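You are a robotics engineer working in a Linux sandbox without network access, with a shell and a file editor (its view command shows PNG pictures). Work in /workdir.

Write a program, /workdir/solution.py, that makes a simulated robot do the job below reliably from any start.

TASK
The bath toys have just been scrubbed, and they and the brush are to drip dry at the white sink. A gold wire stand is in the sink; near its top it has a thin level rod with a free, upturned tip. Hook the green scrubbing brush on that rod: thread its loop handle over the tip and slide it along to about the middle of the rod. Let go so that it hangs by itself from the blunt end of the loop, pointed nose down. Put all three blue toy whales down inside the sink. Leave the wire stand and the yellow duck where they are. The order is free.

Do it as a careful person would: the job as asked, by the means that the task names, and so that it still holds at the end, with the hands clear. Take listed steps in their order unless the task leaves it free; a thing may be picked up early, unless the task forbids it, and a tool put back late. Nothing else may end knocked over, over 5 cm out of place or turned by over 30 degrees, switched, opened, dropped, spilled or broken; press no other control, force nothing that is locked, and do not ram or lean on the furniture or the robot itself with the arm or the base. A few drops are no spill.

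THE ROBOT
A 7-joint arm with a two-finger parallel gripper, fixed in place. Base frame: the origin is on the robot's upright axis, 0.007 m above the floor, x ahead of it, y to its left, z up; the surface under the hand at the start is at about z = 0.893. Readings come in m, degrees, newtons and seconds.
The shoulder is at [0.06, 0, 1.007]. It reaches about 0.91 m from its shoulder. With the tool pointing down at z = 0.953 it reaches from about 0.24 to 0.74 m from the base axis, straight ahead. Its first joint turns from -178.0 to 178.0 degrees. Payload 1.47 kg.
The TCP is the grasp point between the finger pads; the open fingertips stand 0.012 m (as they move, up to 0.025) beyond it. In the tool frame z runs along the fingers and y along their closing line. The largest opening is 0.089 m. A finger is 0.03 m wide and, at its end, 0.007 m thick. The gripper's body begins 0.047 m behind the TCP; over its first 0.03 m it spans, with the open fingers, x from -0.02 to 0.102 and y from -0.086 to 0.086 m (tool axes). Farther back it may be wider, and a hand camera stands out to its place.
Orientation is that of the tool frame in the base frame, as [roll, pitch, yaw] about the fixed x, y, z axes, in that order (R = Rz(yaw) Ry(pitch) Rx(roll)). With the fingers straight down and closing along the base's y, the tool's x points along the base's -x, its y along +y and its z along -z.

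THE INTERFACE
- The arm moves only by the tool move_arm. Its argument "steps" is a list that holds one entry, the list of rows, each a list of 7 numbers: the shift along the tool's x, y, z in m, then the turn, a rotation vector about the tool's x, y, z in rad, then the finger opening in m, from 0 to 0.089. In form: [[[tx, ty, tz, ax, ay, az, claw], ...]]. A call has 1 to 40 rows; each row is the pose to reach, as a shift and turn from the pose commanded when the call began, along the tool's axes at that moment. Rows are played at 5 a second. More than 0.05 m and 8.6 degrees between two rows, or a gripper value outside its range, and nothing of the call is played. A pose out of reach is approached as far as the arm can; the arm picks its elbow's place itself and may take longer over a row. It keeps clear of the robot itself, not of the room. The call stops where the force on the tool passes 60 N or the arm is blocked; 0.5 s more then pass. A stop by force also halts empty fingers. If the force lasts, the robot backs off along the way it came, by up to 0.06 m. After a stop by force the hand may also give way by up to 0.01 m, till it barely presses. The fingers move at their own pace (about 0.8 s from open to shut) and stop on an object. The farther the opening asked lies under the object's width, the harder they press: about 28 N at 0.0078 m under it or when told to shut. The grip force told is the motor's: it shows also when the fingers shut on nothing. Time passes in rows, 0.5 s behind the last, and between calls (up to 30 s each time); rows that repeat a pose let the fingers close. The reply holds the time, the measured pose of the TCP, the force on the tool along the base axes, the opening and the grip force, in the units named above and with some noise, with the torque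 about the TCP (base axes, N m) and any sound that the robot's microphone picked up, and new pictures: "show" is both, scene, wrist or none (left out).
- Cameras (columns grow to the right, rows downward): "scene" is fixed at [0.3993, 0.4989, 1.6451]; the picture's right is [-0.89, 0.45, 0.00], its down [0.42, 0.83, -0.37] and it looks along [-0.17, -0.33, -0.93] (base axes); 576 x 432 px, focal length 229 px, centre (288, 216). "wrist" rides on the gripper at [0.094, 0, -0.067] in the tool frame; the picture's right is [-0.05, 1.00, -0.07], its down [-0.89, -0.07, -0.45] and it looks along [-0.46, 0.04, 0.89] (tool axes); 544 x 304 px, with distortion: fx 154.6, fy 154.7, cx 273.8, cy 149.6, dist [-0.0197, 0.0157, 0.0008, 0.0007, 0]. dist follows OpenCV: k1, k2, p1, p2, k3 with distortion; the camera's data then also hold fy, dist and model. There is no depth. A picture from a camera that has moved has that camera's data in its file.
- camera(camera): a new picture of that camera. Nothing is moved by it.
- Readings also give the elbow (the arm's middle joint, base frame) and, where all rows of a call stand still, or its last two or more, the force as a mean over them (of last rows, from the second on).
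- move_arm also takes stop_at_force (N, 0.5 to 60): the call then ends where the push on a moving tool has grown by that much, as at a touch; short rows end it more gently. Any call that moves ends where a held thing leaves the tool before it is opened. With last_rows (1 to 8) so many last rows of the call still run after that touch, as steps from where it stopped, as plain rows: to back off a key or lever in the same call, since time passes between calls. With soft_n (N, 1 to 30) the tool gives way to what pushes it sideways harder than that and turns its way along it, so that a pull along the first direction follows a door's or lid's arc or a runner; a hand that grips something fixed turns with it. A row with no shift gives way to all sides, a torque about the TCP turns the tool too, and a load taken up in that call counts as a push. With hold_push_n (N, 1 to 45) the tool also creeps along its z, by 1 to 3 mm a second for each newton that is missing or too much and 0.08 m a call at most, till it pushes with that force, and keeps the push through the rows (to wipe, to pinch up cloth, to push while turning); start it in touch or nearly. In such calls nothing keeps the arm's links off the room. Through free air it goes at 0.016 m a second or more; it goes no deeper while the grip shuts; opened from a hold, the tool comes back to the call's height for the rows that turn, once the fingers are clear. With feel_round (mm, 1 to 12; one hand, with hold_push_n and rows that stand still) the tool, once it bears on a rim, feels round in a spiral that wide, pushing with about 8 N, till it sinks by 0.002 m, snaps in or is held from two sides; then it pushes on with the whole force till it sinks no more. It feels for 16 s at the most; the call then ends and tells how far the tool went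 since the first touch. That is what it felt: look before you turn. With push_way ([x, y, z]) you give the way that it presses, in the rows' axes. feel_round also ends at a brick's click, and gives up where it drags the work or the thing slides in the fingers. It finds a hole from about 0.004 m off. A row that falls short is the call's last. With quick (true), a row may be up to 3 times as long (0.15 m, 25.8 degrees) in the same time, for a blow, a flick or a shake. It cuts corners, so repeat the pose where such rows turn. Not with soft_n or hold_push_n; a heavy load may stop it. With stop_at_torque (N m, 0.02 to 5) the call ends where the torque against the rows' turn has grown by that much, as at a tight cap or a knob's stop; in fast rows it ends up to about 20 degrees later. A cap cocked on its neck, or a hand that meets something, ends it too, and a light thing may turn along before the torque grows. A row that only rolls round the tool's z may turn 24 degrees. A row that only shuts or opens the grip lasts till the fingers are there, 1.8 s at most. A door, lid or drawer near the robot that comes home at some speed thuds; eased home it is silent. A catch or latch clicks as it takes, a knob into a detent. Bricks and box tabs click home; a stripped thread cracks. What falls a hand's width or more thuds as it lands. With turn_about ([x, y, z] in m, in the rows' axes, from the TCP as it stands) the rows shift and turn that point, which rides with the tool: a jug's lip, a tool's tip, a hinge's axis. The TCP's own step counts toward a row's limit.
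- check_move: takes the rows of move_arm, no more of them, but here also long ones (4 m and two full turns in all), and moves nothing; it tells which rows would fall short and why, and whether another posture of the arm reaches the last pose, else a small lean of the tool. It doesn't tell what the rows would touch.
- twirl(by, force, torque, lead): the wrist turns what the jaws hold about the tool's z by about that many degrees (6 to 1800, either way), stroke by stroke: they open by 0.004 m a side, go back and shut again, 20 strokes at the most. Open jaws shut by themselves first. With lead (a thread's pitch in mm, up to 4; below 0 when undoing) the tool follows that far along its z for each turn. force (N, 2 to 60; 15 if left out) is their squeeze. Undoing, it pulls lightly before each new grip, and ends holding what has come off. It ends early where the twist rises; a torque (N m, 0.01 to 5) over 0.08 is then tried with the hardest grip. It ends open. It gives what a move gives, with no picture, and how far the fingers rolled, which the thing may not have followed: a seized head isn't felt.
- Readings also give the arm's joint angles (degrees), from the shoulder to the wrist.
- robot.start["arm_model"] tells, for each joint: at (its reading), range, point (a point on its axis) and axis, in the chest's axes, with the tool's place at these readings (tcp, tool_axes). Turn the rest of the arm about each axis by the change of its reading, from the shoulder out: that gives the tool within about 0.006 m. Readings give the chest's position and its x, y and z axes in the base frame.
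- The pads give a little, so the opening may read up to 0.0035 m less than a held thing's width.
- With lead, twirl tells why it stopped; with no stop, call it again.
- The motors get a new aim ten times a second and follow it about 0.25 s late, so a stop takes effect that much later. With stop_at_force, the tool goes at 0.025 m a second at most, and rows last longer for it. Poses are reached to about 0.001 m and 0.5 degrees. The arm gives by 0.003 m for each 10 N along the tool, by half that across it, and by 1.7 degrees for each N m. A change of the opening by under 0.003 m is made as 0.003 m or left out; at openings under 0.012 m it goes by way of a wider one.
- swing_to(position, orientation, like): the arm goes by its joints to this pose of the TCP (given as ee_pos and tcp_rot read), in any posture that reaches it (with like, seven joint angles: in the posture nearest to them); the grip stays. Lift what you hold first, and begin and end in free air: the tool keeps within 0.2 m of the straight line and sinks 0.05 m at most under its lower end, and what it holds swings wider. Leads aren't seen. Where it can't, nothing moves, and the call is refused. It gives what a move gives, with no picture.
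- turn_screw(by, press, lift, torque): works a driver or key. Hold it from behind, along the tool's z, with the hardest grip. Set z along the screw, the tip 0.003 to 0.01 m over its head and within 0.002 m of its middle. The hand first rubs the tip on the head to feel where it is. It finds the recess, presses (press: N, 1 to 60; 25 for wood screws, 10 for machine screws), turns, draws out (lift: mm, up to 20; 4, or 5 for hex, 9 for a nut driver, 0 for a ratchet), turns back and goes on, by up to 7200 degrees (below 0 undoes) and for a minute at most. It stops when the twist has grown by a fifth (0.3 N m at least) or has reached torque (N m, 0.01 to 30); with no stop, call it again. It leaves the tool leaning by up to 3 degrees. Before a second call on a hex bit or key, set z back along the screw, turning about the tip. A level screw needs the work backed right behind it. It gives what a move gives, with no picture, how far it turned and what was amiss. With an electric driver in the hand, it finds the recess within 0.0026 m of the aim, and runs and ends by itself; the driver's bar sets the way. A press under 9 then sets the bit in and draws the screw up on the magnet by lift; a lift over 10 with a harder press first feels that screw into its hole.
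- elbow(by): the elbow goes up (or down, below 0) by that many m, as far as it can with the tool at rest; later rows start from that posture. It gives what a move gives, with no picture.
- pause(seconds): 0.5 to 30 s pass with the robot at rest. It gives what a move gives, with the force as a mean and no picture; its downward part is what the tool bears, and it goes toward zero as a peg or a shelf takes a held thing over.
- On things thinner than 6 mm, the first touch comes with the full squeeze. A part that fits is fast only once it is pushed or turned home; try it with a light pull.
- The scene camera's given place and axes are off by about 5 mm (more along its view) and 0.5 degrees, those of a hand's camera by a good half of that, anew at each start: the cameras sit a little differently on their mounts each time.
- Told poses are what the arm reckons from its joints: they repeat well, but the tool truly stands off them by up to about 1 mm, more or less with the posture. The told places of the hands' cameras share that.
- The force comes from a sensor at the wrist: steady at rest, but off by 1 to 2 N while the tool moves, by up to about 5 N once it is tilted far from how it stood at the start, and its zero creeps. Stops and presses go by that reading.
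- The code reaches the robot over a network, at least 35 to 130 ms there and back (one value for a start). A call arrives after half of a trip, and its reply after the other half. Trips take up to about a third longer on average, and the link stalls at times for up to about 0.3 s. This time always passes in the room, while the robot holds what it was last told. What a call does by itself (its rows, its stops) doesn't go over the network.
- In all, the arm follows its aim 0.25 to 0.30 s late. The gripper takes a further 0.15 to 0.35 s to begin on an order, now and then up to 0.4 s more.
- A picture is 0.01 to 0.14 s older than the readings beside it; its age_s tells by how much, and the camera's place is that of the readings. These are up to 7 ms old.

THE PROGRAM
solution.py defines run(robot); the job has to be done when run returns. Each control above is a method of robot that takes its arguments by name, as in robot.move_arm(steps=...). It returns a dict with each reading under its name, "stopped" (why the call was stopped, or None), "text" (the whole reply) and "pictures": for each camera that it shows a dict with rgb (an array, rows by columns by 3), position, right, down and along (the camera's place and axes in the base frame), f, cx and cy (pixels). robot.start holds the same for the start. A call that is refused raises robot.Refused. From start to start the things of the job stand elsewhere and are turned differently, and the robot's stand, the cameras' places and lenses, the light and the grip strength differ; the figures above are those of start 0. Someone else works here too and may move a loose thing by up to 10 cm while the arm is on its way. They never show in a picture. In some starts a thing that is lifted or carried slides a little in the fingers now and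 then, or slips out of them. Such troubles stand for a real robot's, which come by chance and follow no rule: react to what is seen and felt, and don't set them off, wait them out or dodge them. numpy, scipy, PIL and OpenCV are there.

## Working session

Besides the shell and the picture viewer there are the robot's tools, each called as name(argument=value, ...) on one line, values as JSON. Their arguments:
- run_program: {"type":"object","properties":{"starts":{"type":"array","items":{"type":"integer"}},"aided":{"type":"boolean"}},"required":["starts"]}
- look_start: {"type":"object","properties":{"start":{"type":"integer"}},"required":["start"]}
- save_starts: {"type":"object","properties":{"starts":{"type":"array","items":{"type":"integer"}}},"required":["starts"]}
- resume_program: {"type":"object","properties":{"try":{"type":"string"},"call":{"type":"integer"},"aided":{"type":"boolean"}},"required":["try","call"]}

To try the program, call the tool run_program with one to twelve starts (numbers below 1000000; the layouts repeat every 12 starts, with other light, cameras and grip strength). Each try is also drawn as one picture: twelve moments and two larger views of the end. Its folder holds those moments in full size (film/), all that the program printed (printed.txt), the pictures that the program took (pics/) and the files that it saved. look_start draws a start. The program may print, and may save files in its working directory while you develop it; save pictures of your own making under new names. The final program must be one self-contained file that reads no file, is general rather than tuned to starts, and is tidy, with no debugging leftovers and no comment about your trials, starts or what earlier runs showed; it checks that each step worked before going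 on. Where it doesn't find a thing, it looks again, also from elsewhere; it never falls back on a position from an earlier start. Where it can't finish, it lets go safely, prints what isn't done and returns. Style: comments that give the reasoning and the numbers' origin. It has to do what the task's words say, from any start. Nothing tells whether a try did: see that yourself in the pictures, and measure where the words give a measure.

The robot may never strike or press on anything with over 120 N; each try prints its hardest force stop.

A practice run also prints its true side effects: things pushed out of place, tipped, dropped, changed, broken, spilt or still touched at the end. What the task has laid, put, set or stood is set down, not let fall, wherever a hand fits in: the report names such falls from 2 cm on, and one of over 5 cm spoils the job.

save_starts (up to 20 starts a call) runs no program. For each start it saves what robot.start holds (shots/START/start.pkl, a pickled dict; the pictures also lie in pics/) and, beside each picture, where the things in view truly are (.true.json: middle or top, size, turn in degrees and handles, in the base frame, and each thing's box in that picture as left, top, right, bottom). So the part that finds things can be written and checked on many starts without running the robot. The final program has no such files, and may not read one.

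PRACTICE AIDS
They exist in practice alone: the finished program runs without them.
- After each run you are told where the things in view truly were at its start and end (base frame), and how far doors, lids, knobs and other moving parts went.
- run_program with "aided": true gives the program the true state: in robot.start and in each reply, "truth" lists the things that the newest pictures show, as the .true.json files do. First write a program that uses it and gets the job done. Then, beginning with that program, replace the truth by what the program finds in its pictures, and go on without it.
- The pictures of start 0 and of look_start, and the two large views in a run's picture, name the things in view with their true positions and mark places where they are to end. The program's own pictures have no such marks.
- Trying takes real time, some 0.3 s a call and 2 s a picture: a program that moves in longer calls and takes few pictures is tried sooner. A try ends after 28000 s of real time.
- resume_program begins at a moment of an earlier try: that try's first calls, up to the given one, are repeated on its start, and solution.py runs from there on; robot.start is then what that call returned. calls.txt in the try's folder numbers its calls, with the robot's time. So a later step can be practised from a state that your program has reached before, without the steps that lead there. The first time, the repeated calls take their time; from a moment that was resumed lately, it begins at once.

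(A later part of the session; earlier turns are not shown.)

View /workdir/v/m.png

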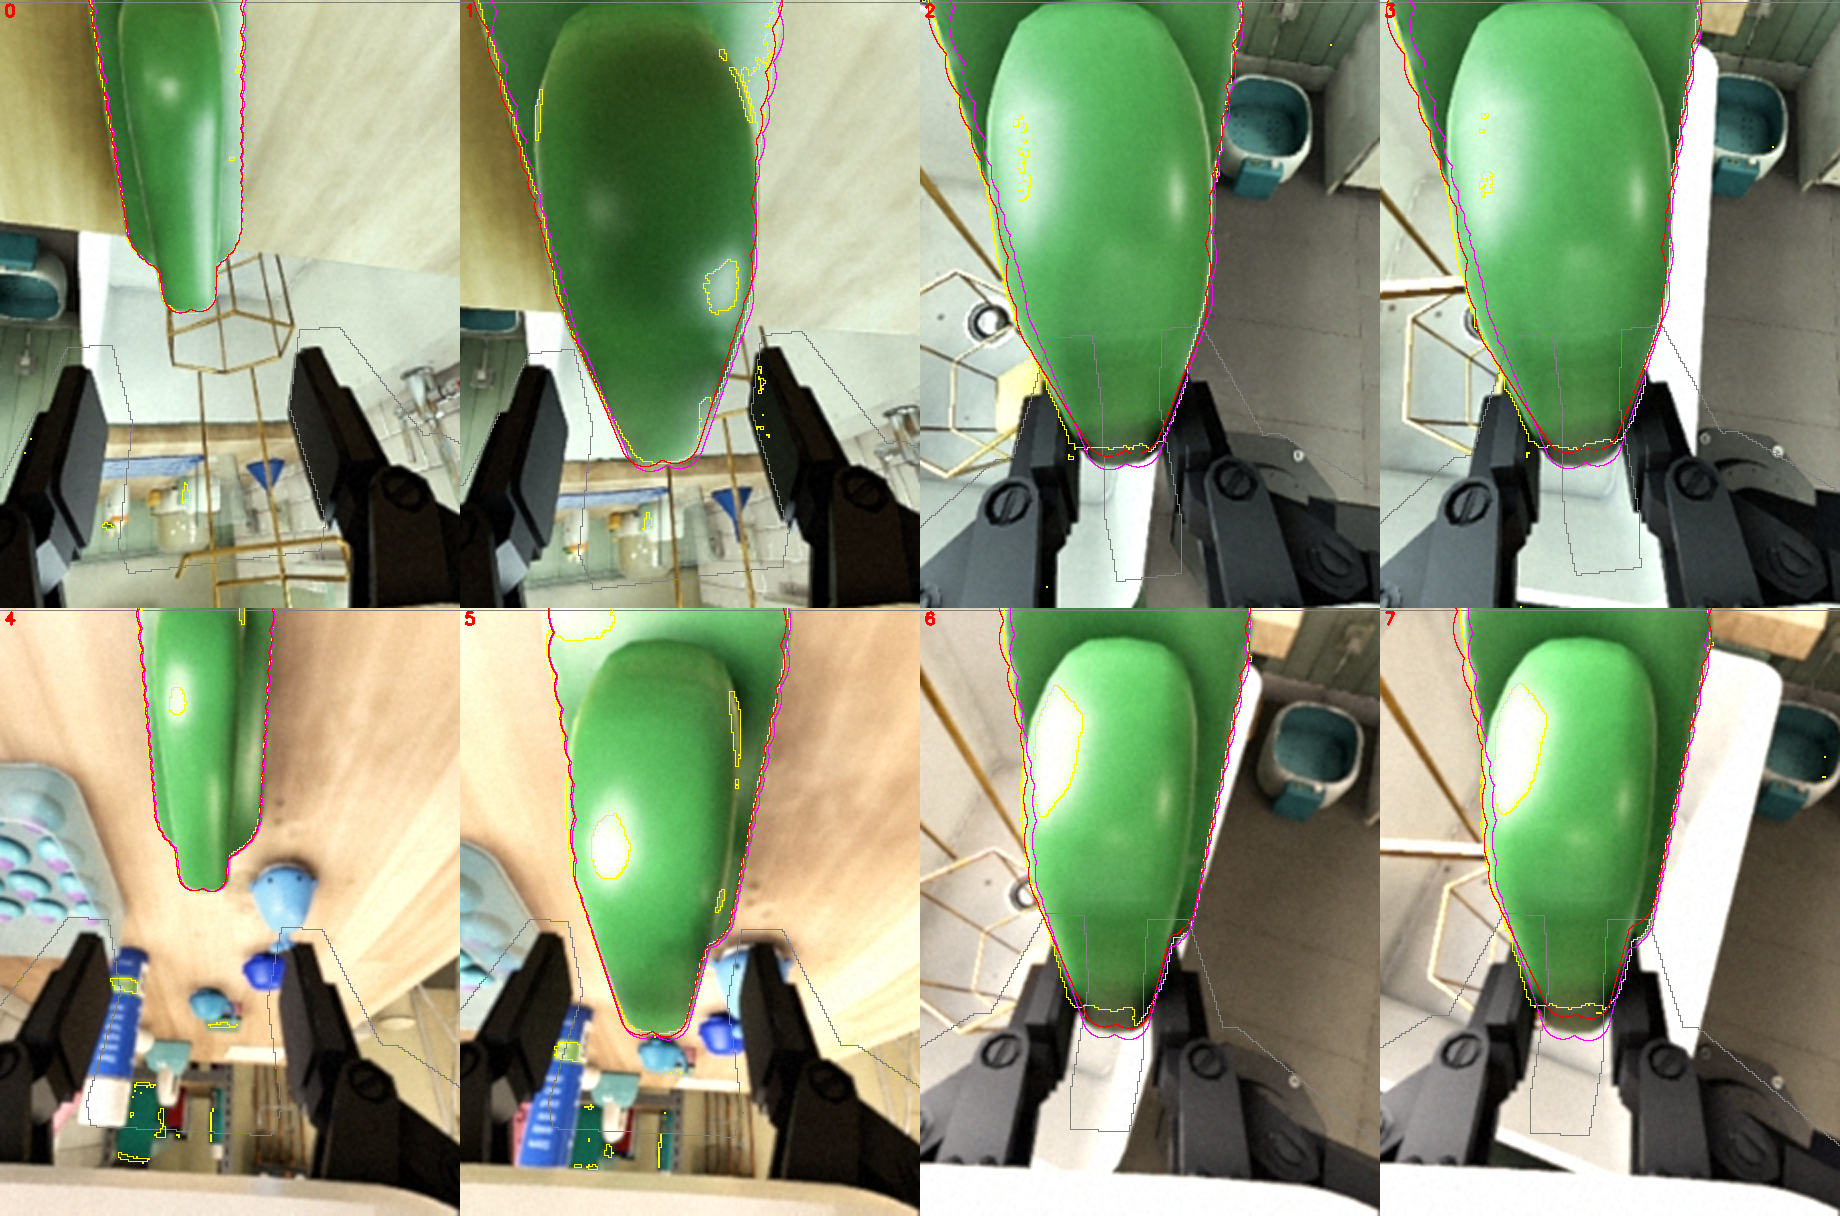

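```bash
cd /workdir && wc -l dev/parts/*.py && cat dev/build.sh
```

```text
   16 dev/parts/00_head.py
   36 dev/parts/05_sizes.py
   52 dev/parts/10_geometry.py
   74 dev/parts/12_shapes.py
  123 dev/parts/20_pictures.py
   89 dev/parts/30_room.py
  129 dev/parts/40_things.py
   54 dev/parts/42_stand.py
   88 dev/parts/44_clutter.py
   75 dev/parts/50_arm.py
  247 dev/parts/60_planning.py
   64 dev/parts/70_hand.py
  236 dev/parts/80_job.py
 1283 total
cd /workdir; python3 - <<'P'
import glob
open('solution.py','w').write('\n\n\n'.join(open(f).read().strip('\n') for f in sorted(glob.glob('dev/parts/*.py')))+'\n')
P
if [ "$1" = dbg ]; then cat dev/debug_tail.py >> solution.py; fi
```

```bash
cd /workdir && cat dev/parts/00_head.py dev/parts/05_sizes.py dev/parts/10_geometry.py dev/parts/12_shapes.py
```

```text
"""Hang the scrubbing brush on the wire stand and set the three whales in the sink.

Lengths are in metres and angles in radians unless a name says otherwise.
"""
from typing import NamedTuple

import cv2
import numpy as np
from scipy import ndimage
from scipy.optimize import least_squares
from scipy.sparse.csgraph import dijkstra
from scipy.spatial import cKDTree
from scipy.spatial.transform import Rotation

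UP = np.array([0.0, 0.0, 1.0])
DEG = np.pi / 180
# ---------------------------------------------------------------- shapes
# All sizes were measured by triangulation in wrist pictures. They give shapes only:
# where each thing stands is found anew.

# Room frame: the origin is over the middle of the sink unit, level with the counter;
# x points to the wall and y along the counter that the things lie on.
COUNTER_FRONT, COUNTER_END, WALL = -0.364, 0.295, 0.295
WORKTOP = 0.9  # the usual height of a counter: only the first guess of the fit
RIM, SINK_FLOOR = -0.04, -0.35
ROOM_EDGES = [
    [(COUNTER_FRONT, 0.31, 0), (COUNTER_FRONT, 0.65, 0)],
    [(COUNTER_FRONT, 0.65, 0), (COUNTER_FRONT, 1.10, 0)],
    [(-0.35, COUNTER_END, 0), (-0.10, COUNTER_END, 0)],
    [(-0.10, COUNTER_END, 0), (0.25, COUNTER_END, 0)],
    [(-0.307, -0.24, RIM), (-0.307, 0.22, RIM)],  # the rim's front
    [(-0.27, -0.28, RIM), (0.15, -0.28, RIM)],  # the rim's far side
    [(-0.322, -0.60, 0), (-0.322, -0.31, 0)],  # the front of the counter beyond the sink
]
TALLEST = 0.26
SINK_X, SINK_SIDE = (-0.275, 0.155), 0.25
DRAIN = np.array([[-0.025, 0, SINK_FLOOR - 0.02, 0.058]])
FURNITURE = np.array([  # boxes: x, y and z from and to
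    [(COUNTER_FRONT, 1), (COUNTER_END, 2), (-1, 0)],
    [(-0.322, 1), (-2, -0.29), (-1, 0.005)],  # the counter beyond the sink
    [(-0.322, 1), (-2, -0.34), (-1, TALLEST)],  # and whatever may stand on it
    [(-0.307, -0.277), (-0.3, 0.3), (-1, RIM)],  # the sink's four walls and its floor
    [(SINK_X[1], 1), (-0.3, 0.3), (-1, RIM)],
    [(-0.307, 1), (SINK_SIDE, 0.4), (-1, RIM)],
    [(-0.307, 1), (-0.4, -SINK_SIDE), (-1, RIM)],
    [(-0.307, 1), (-0.3, 0.3), (-1, SINK_FLOOR)],
    [(0.03, 1), (-0.04, 0.04), (0.17, 0.33)],  # the tap's spout
    [(0.15, 1), (-0.12, 0.12), (-1, 0.2)],  # and its handles
    [(WALL, 1), (-2, 2), (-1, 2)],
    [(0.17, 1), (-2, 2), (0.24, 2)],  # the window sill
    [(0.04, 1), (0.8, 2), (0.45, 2)],  # the wall shelf
])
# ---------------------------------------------------------------- geometry

def turn(axis, angle):
    """Rotation matrix (or matrices) about a coordinate axis."""
    return Rotation.from_rotvec(np.multiply.outer(angle, np.eye(3)["xyz".index(axis)])).as_matrix()


def unit(v):
    return v / np.linalg.norm(v, axis=-1, keepdims=True)


def along_line(corners, step):
    """Points about `step` apart on the line through the corners (of any dimension)."""
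    corners = np.asarray(corners, float)
    way = np.r_[0, np.cumsum(np.linalg.norm(np.diff(corners[:, :3], axis=0), axis=1))]
    at = np.linspace(0, way[-1], int(np.ceil(way[-1] / step)) + 1)
    return np.column_stack([np.interp(at, way, column) for column in corners.T])


class Pose:
    """A frame, or a batch of frames: origin p and axes R (columns) in the parent frame."""

    def __init__(self, p=(0, 0, 0), R=np.eye(3)):
        self.p, self.R = np.array(p, float), np.array(R, float)

    def __call__(self, points):
        if self.R.ndim == 2:
            return np.asarray(points, float) @ self.R.T + self.p
        return np.einsum("...ij,...j", self.R, points) + self.p

    def __matmul__(self, other):
        return Pose(self(other.p), self.R @ other.R)

    def __getitem__(self, index):
        return Pose(self.p[index] if self.p.ndim > 1 else self.p, self.R[index] if self.R.ndim > 2 else self.R)

    @property
    def inv(self):
        back = Pose(R=np.swapaxes(self.R, -1, -2))
        return Pose(back(-self.p), back.R)

    def nudged(self, shift, rotvec=(0, 0, 0)):
        """This frame shifted and turned about its own origin, along the parent's axes."""
        return Pose(self.p + shift, Rotation.from_rotvec(rotvec).as_matrix() @ self.R)

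    def near(self, other, distance, angle):
        return (np.linalg.norm(self.p - other.p) < distance
                and Rotation.from_matrix(self.R.T @ other.R).magnitude() < angle)


def heading(pose):
    return np.arctan2(pose.R[1, 0], pose.R[0, 0])
# ---------------------------------------------------------------- the things
# Solids are unions of balls: rows of (x, y, z, radius).

def chain(step, *corners):
    return along_line(corners, step)


def mirrored(balls):
    return np.vstack([balls, balls * [1, -1, 1, 1]])


def placed(pose, balls, scale=1.0):
    return np.column_stack([pose(balls[:, :3] * scale), balls[:, 3] * scale])


# Whale frame: the origin is the middle of the egg-shaped body, x points to the tail.
WHALE_REST = 0.020  # height of that origin over what the whale stands on
WHALE = np.vstack([
    chain(0.0035, (-0.014, 0, 0, 0.0165), (-0.007, 0, 0, 0.021), (0, 0, 0, 0.0222),
          (0.007, 0, 0, 0.021), (0.014, 0, 0, 0.0165)),
    chain(0.004, (0.025, 0, 0.004, 0.009), (0.035, 0, 0.014, 0.006), (0.038, 0, 0.022, 0.005)),
    chain(0.004, (0.039, -0.009, 0.025, 0.0045), (0.039, 0.009, 0.025, 0.0045)),
    mirrored(np.array([[-0.003, 0.02, -0.006, 0.0055]])),
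])

# Brush frame: the origin is under its middle, at the bristles' ends; x points to the nose.
# Only the green parts are modelled. The loop's hole spans x -0.056..0.044, z 0.037..0.068.
BRUSH_OUTLINE = [(-0.0755, 0.012), (-0.069, 0.018), (0.041, 0.0255), (0.053, 0.022), (0.066, 0.012),
                 (0.076, 0)]
BRUSH = np.vstack(
    [chain(0.007, *[(x, y * part, 0.0315, 0.0055) for x, y in BRUSH_OUTLINE])
     for part in np.linspace(-1, 1, 7)]
    + [mirrored(chain(0.006, *[(x, 0.0045, z, 0.008) for x, z in [
        (-0.064, 0.04), (-0.064, 0.064), (-0.054, 0.075), (0.034, 0.076), (0.048, 0.066), (0.055, 0.04)]]))])
BRISTLES = mirrored(chain(0.014, (-0.066, 0.01, 0.015, 0.016), (0.04, 0.017, 0.015, 0.016),
                          (0.066, 0, 0.015, 0.016)))
BAR = np.array([0.003, 0, 0.076])  # the middle of the loop's bar
LOOP_END = -0.0525  # x of the rod's axis when the blunt end rests on it
LOOP_MIDDLE = -0.022  # and while it is threaded, which leaves 14 mm over the upturned tip

# Stand frame: the origin is the middle of the rod, x runs from its tip to its root.
ROD_HEIGHT, ROD_TIP = 0.185, np.array([-0.068, 0, 0.016])
HEXAGON = [(0.078 * np.sin(a), 0.078 * np.cos(a) - 0.02, -0.201) for a in np.arange(7) * 60 * DEG]
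STAND_WIRES = [
    [(-0.058, 0, 0), (0.071, 0, 0)],
    [(0.073, 0, 0), (0.073, 0, 0.030)],
    [(0.073, 0, 0.030), (0.035, -0.088, 0.030)],
    [(0.035, -0.088, 0.030), (-0.035, -0.088, 0.030)],
    *[[(x, -0.088, -0.201), (x, -0.088, 0.076)] for x in (-0.035, 0.035)],
    *[[(x, -0.088, 0.076), (0, -0.088, 0.113)] for x in (-0.035, 0.035)],
    *zip(HEXAGON, HEXAGON[1:]),
]
# As an obstacle, the basket under the hexagon is a stack of hexagons.
STAND = np.vstack([chain(0.007, (*a, 0.003), (*b, 0.003)) for a, b in STAND_WIRES + [(ROD_TIP, (-0.058, 0, 0))]]
                  + [chain(0.013, *[(x, y, z, 0.003) for x, y, _ in HEXAGON]) for z in np.arange(-0.53, -0.21, 0.02)])
BASKET = chain(0.03, (0, -0.02, -0.24, 0.08), (0, -0.02, -0.535, 0.08))

# The arm's links, from their outlines in the scene camera. A row names two joints (0 to 6), then
# a ball's offset from the first (along its axis, along the other's, and across both) and its radius.
LINKS = np.array(
    [(2, 3, ahead, aside, 0, 0.052) for ahead, aside in ((-0.11, 0), (-0.06, 0.02))]
    + [(3, 4, ahead, 0, 0, 0.05) for ahead in (0.03, -0.015, -0.06)]
    + [(4, 3, ahead, aside, 0, 0.044) for ahead, aside in (
        (-0.3, -0.06), (-0.26, -0.05), (-0.23, -0.03), (-0.22, 0), (-0.185, 0), (-0.15, 0))]
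    + [(4, 5, ahead, aside, 0, 0.041) for ahead, aside in (
        (-0.115, -0.022), (-0.075, -0.044), (-0.038, -0.05), (0, -0.05), (0, -0.015), (0, 0.02))]
    + [(6, 5, ahead, 0, across, 0.042) for ahead, across in ((-0.1, -0.035), (-0.1, 0), (-0.06, 0), (-0.02, 0))])
WIDE_OPEN = 0.089
LEVERS = np.array([0.7, 0.7, 0.5, 0.5, 0.3, 0.3, 0.12])  # about how far each joint swings the hand
STRAIGHT_ELBOW = 31 * DEG  # the arm is at full stretch where the fourth joint reads 23 degrees
# The robot's own column and its camera mast, in the base frame.
PEDESTAL = np.vstack([chain(0.04, (0.06, 0, 0.7, 0.065), (0.06, 0, 1.0, 0.075)),
                      chain(0.02, (-0.105, 0.174, 0.7, 0.025), (-0.105, 0.174, 1.5, 0.025)),
                      (-0.067, 0.156, 1.536, 0.08)])
```

```bash
cd /workdir && cat dev/parts/70_hand.py dev/parts/80_job.py
```

```text
# ---------------------------------------------------------------- the robot

class Setback(Exception):
    """A step did not go as planned; the place has to be looked over before going on."""


class Hand:
    """The robot's controls, in terms of postures and base-frame poses."""

    def __init__(self, robot):
        self.robot, self.reading, self.opening = robot, robot.start, WIDE_OPEN
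        self.mount, self.white = Pose(), np.ones(3, np.float32)
        self.arm = Arm(robot.start, self.pose.inv @ self.look().pose)

    @property
    def pose(self):
        axes = Rotation.from_euler("xyz", self.reading["tcp_rot"], degrees=True)
        return Pose(self.reading["ee_pos"], axes.as_matrix())

    @property
    def posture(self):
        return np.radians(self.reading["joint angles"])

    @property
    def width(self):
        return self.reading["gripper_width"]

    def look(self):
        self.reading = {**self.reading, **self.robot.camera(camera="wrist")}
        return View(self.reading["pictures"]["wrist"], self.pose, self.width, self.mount, self.white)

    def grip(self, opening):
        self.opening = float(opening)
        self.reading = self.robot.move_arm(steps=[[[0, 0, 0, 0, 0, 0, self.opening]] * 3])

    def move(self, goal, speed=0.12, touch=None):
        """Go straight to a pose, or until the force has grown by `touch`; True if it was reached."""
        step = self.pose.inv @ goal
        step = np.r_[step.p, Rotation.from_matrix(step.R).as_rotvec()]
        count = max(min(np.linalg.norm(step[:3]) / (0.2 * speed), 39), np.linalg.norm(step[3:]) / (5 * DEG))
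        rows = [[*(share * step).tolist(), self.opening] for share in np.linspace(0, 1, int(count) + 2)[1:]]
        self.reading = self.robot.move_arm(steps=[rows], **({"stop_at_force": touch} if touch else {}))
        return not self.reading["stopped"]

    def swing(self, posture, halvings=3):
        """Go to a posture by the joints, in halves where the tool would stray from the straight line."""
        start, goal = self.posture, self.arm.pose(posture)
        path = self.arm.forward(np.linspace(start, posture, 15))[0]
        stray = np.linalg.norm(path - np.linspace(path[0], path[-1], 15), axis=1).max()
        sink = path[[0, -1], 2].min() - path[:, 2].min()
        if (stray < 0.12 and sink < 0.03) or not halvings:  # swing_to allows 0.2 and 0.05
            try:
                self.reading = self.robot.swing_to(
                    position=goal.p.tolist(), like=np.degrees(posture).tolist(),
                    orientation=Rotation.from_matrix(goal.R).as_euler("xyz", degrees=True).tolist())
            except self.robot.Refused as refusal:
                if not halvings:
                    raise Setback(f"the arm finds no way ({refusal})") from refusal
            else:
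                if self.reading["stopped"]:
                    raise Setback(f"the arm was stopped ({self.reading['stopped']})")
                return
        self.swing((start + posture) / 2, halvings - 1)
        self.swing(posture, halvings - 1)
# ---------------------------------------------------------------- the job

class Job:
    def __init__(self, robot):
        self.hand = Hand(robot)
        self.random = np.random.default_rng(0)
        self.room = self.stand = self.clutter = None
        self.waiting, self.done = [], []  # the things still to be moved, and those in their places
        self.load = None  # the thing in the fingers, posed in the tool frame

    # ------------------------------------------------------------ looking

    def first_look(self):
        """Find the room from close to the robot's column, where nothing stands that high."""
        hand, arm = self.hand, self.hand.arm
        height = arm.shoulder[2] + 0.3
        hand.move(hand.pose.nudged((height - hand.pose.p[2]) * UP))
        roll, views = np.copysign(168 * DEG, hand.posture[6]), []
        for bearings in ((65, 25, -15, -55), (-75, -35, 5, 45)):
            for bearing in bearings:
                hand.swing(lookout(arm, bearing * DEG, 0.34, height, 0, roll))
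                views.append(hand.look())
            room, share = refine_room(views, find_room(views, WORKTOP))
            if share > 0.5:
                self.room = room
                return views
        raise Setback("sink and counter are not found")

    def survey(self):
        """Look the whole place over, each time from other lookouts, and sort out what is where."""
        hand, first = self.hand, self.stand is None
        views = self.first_look() if first else []
        postures = survey_postures(hand.arm, self.room, np.copysign(168 * DEG, hand.posture[6]),
                                   0 if first else self.random.uniform(-0.06, 0.06))
        if not first:
            self.travel(self.planner(), postures[0])
            hand.grip(WIDE_OPEN)
        for posture in postures:
            hand.swing(posture)
            views.append(hand.look())
        if first:
            hand.mount, hand.white = calibrate_mount(views), find_white(views, self.room)
            for view in views:
                view.calibrate(hand.mount, hand.white)
            self.room = refine_room(views, find_room(views, WORKTOP))[0]
        self.take_stock(views)

    def take_stock(self, views):
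        room = self.room
        over_counter = [v for v in views if room.inv(v.pose.p)[1] > 0.2]
        over_sink = [v for v in views if abs(room.inv(v.pose.p)[1]) < 0.5]
        stand, share = refine_stand(over_sink, find_stand(over_sink, room))
        if share < 0.4:
            raise Setback("the wire stand is not found")
        counter = room(level_grid((COUNTER_FRONT - 0.02, WALL), (COUNTER_END, 1.2), 0, 0.004))
        basin = room(level_grid(SINK_X, (-SINK_SIDE, SINK_SIDE), SINK_FLOOR, 0.004))
        hanging = recognised([find_hanging(over_sink, stand)], 1)
        bathing = recognised(find_things(over_sink, WHALES, basin, 3), 3)
        whales = recognised(find_things(over_counter, WHALES, counter, 3), 3 - len(bathing))
        self.waiting = (recognised(find_things(over_counter, BRUSHES, counter, 1), 1 - len(hanging))
                        + sorted(whales, key=lambda w: np.linalg.norm(w.pose.p - self.hand.arm.shoulder)))
        self.done = hanging + bathing
        self.stand = stand
        self.clutter = np.vstack([counter_clutter(views, room, self.waiting),
                                  sink_clutter(over_sink, room, stand, self.done)])

    def check_grip(self):
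        if self.hand.width < self.load.kind.grip_widths[0]:
            raise Setback(f"the {self.load.kind.name} has slipped out")

    def look_at_rod(self, held):
        """See where the stand is, and how the brush sits in the fingers that took it at `held`."""
        view = self.hand.look()
        self.check_grip()
        brush = fit_outline([view], Thing(BRUSHES, view.tool @ held), GRIPPED, view.tool @ Pose((0, 0, 0.013)))
        stand, share = refine_stand([view], self.stand)

    # ------------------------------------------------------------ moving

    def planner(self):
        solids = [placed(t.pose, t.kind.bulk, t.scale) for t in self.waiting + self.done]
        return Planner(self.hand.arm, self.room, self.clutter, [placed(self.stand, STAND), *solids], self.random)

    def travel(self, planner, posture):
        hand, load = self.hand, self.load
        balls = hand.arm.hand(hand.width)
        if load:
            balls = np.vstack([balls, placed(load.pose, load.kind.bulk, load.scale)])
        for _ in range(3):
            route, risk = planner.route(hand.posture, posture, balls, load is not None)
            if risk < 1 + planner.risk(np.array([hand.posture, posture]), balls).max():
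                break
        else:
            raise Setback("there is no free way for the arm")
        for node in route:
            hand.swing(node)

    def pick_up(self, planner, plan, thing):
        hand, kind = self.hand, thing.kind
        hand.grip(kind.opening)
        self.travel(self.planner(), plan.postures[-1])
        seen, grips = thing, [thing.pose.inv @ pose for pose in plan.way]

        def look_again(distance):
            now = fit_outline([hand.look()], seen, LYING)
            if now.match < 0.6 or not now.pose.near(seen.pose, distance, 2 * distance / kind.reach):
                raise Setback(f"the {kind.name} is not where it was")
            return now

        try:  # somebody may be moving it just now, so it is looked at before each step down
            for grip, distance in zip(grips[::-1], (0.012, 0.004, 0.006)):
                seen = look_again(distance)
                if not hand.move(seen.pose @ grip, touch=5):
                    raise Setback(f"the fingers met something beside the {kind.name}")
            look_again(0.006)
            hand.grip(0)
            if not kind.grip_widths[0] < hand.width < kind.grip_widths[1]:
                hand.grip(kind.opening)
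                raise Setback(f"the fingers missed the {kind.name}")
            self.waiting.remove(thing)
            self.load = Thing(kind, grips[0].inv, thing.scale)
        finally:
            hand.move(seen.pose @ grips[-1], 0.08)
        self.check_grip()

    def lower(self, goal, margin):
        """Let the load down until it bears on something near the goal; False if nothing is felt."""
        felt = not (self.hand.move(goal.nudged(margin * UP), touch=3)
                    and self.hand.move(goal.nudged(-margin * UP), 0.007, touch=2.5))
        self.check_grip()
        return felt

    def let_go(self):
        """Open the fingers by 8 mm or more on either side; returns the thing as it was left."""
        hand, load = self.hand, self.load
        hand.grip(max(0.06, hand.width + 0.016))
        self.load = None
        return Thing(load.kind, hand.pose @ load.pose, load.scale)

    def hang_up(self, planner):
        hand = self.hand
        plan = usable(plan_hanging(planner, self.stand, self.load.pose), "reach the rod")
        *threading, lowered = [pose @ self.load.pose for pose in plan.way[:4]]
        self.travel(planner, plan.postures[0])
        passed = []
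        try:
            for brush in threading:  # it may have slid in the fingers since the last step
                self.look_at_rod(self.load.pose)
                if not hand.move(brush @ self.load.pose.inv, touch=3):
                    raise Setback("the brush caught on the stand")
                passed.append(hand.pose)
            self.look_at_rod(self.load.pose)
            if not self.lower(lowered @ self.load.pose.inv, 0.008):
                raise Setback("the rod does not bear the brush")
        except Setback:
            for pose in passed[::-1]:
                hand.move(pose, 0.04)
            raise
        brush = self.let_go()
        hand.move(hand.pose @ plan.way[3].inv @ plan.way[4], 0.06)
        brush = fit_outline([hand.look()], brush, HANGING)
        self.done.append(brush)
        if brush.match < 0.6:
            raise Setback("the brush is not seen on the rod")

    def set_down(self, planner):
        hand = self.hand
        plan = usable(plan_setting_down(planner, self.load.pose, hand.width + 0.016), "reach into the sink", 20)
        self.travel(planner, plan.postures[-1])
        try:
            if not hand.move(plan.way[1]):
                raise Setback("the hand was stopped in the sink")
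            self.check_grip()
            goal = plan.way[0]
            if self.room.inv(goal(self.load.pose.p))[2] < SINK_FLOOR + WHALE_REST + 0.004:
                self.lower(goal, 0.012)
            else:
                hand.move(goal, touch=3)
            whale = self.let_go()
            hand.move(plan.way[2], 0.08)
            whale = fit_outline([hand.look()], whale, np.repeat([0.03, 1.0], 3))
            self.done.append(whale)
        finally:
            hand.move(plan.way[-1])
        if whale.match < 0.6:
            raise Setback("the whale is not seen where it was set down")

    def put_back(self, planner, plan):
        """Set the load down again where it was picked up."""
        self.travel(planner, plan.postures[-1])
        self.lower(plan.way[0], 0.02)
        self.waiting.append(self.let_go())
        self.hand.move(plan.way[-1], 0.08)

    def deliver(self, thing):
        self.waiting.remove(thing)
        planner = self.planner()
        self.waiting.append(thing)
        if thing.kind is BRUSHES:
            plan, place = plan_brush_grip(planner, thing, self.stand), self.hang_up
        else:
            plan, place = plan_whale_grip(planner, thing), self.set_down
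        try:
            self.pick_up(planner, usable(plan, f"take the {thing.kind.name}"), thing)
            place(planner)
        except Setback:
            if self.load:
                self.hand.grip(0)
                if self.hand.width > 0.005:
                    self.put_back(planner, plan)
                self.load = None
            raise


def recognised(things, most):
    return [thing for thing in things if thing.match > 0.72][:most]


def usable(plan, aim, limit=8):
    if not plan.cost < limit:
        raise Setback(f"there is no room to {aim}")
    return plan


def run(robot):
    job = Job(robot)
    for _ in range(4):
        try:
            job.survey()
            if len(job.done) == 4:
                return
            for thing in list(job.waiting):
                job.deliver(thing)
        except Setback as setback:
            print(f"Looking again: {setback}.")
    print("Not done")
```

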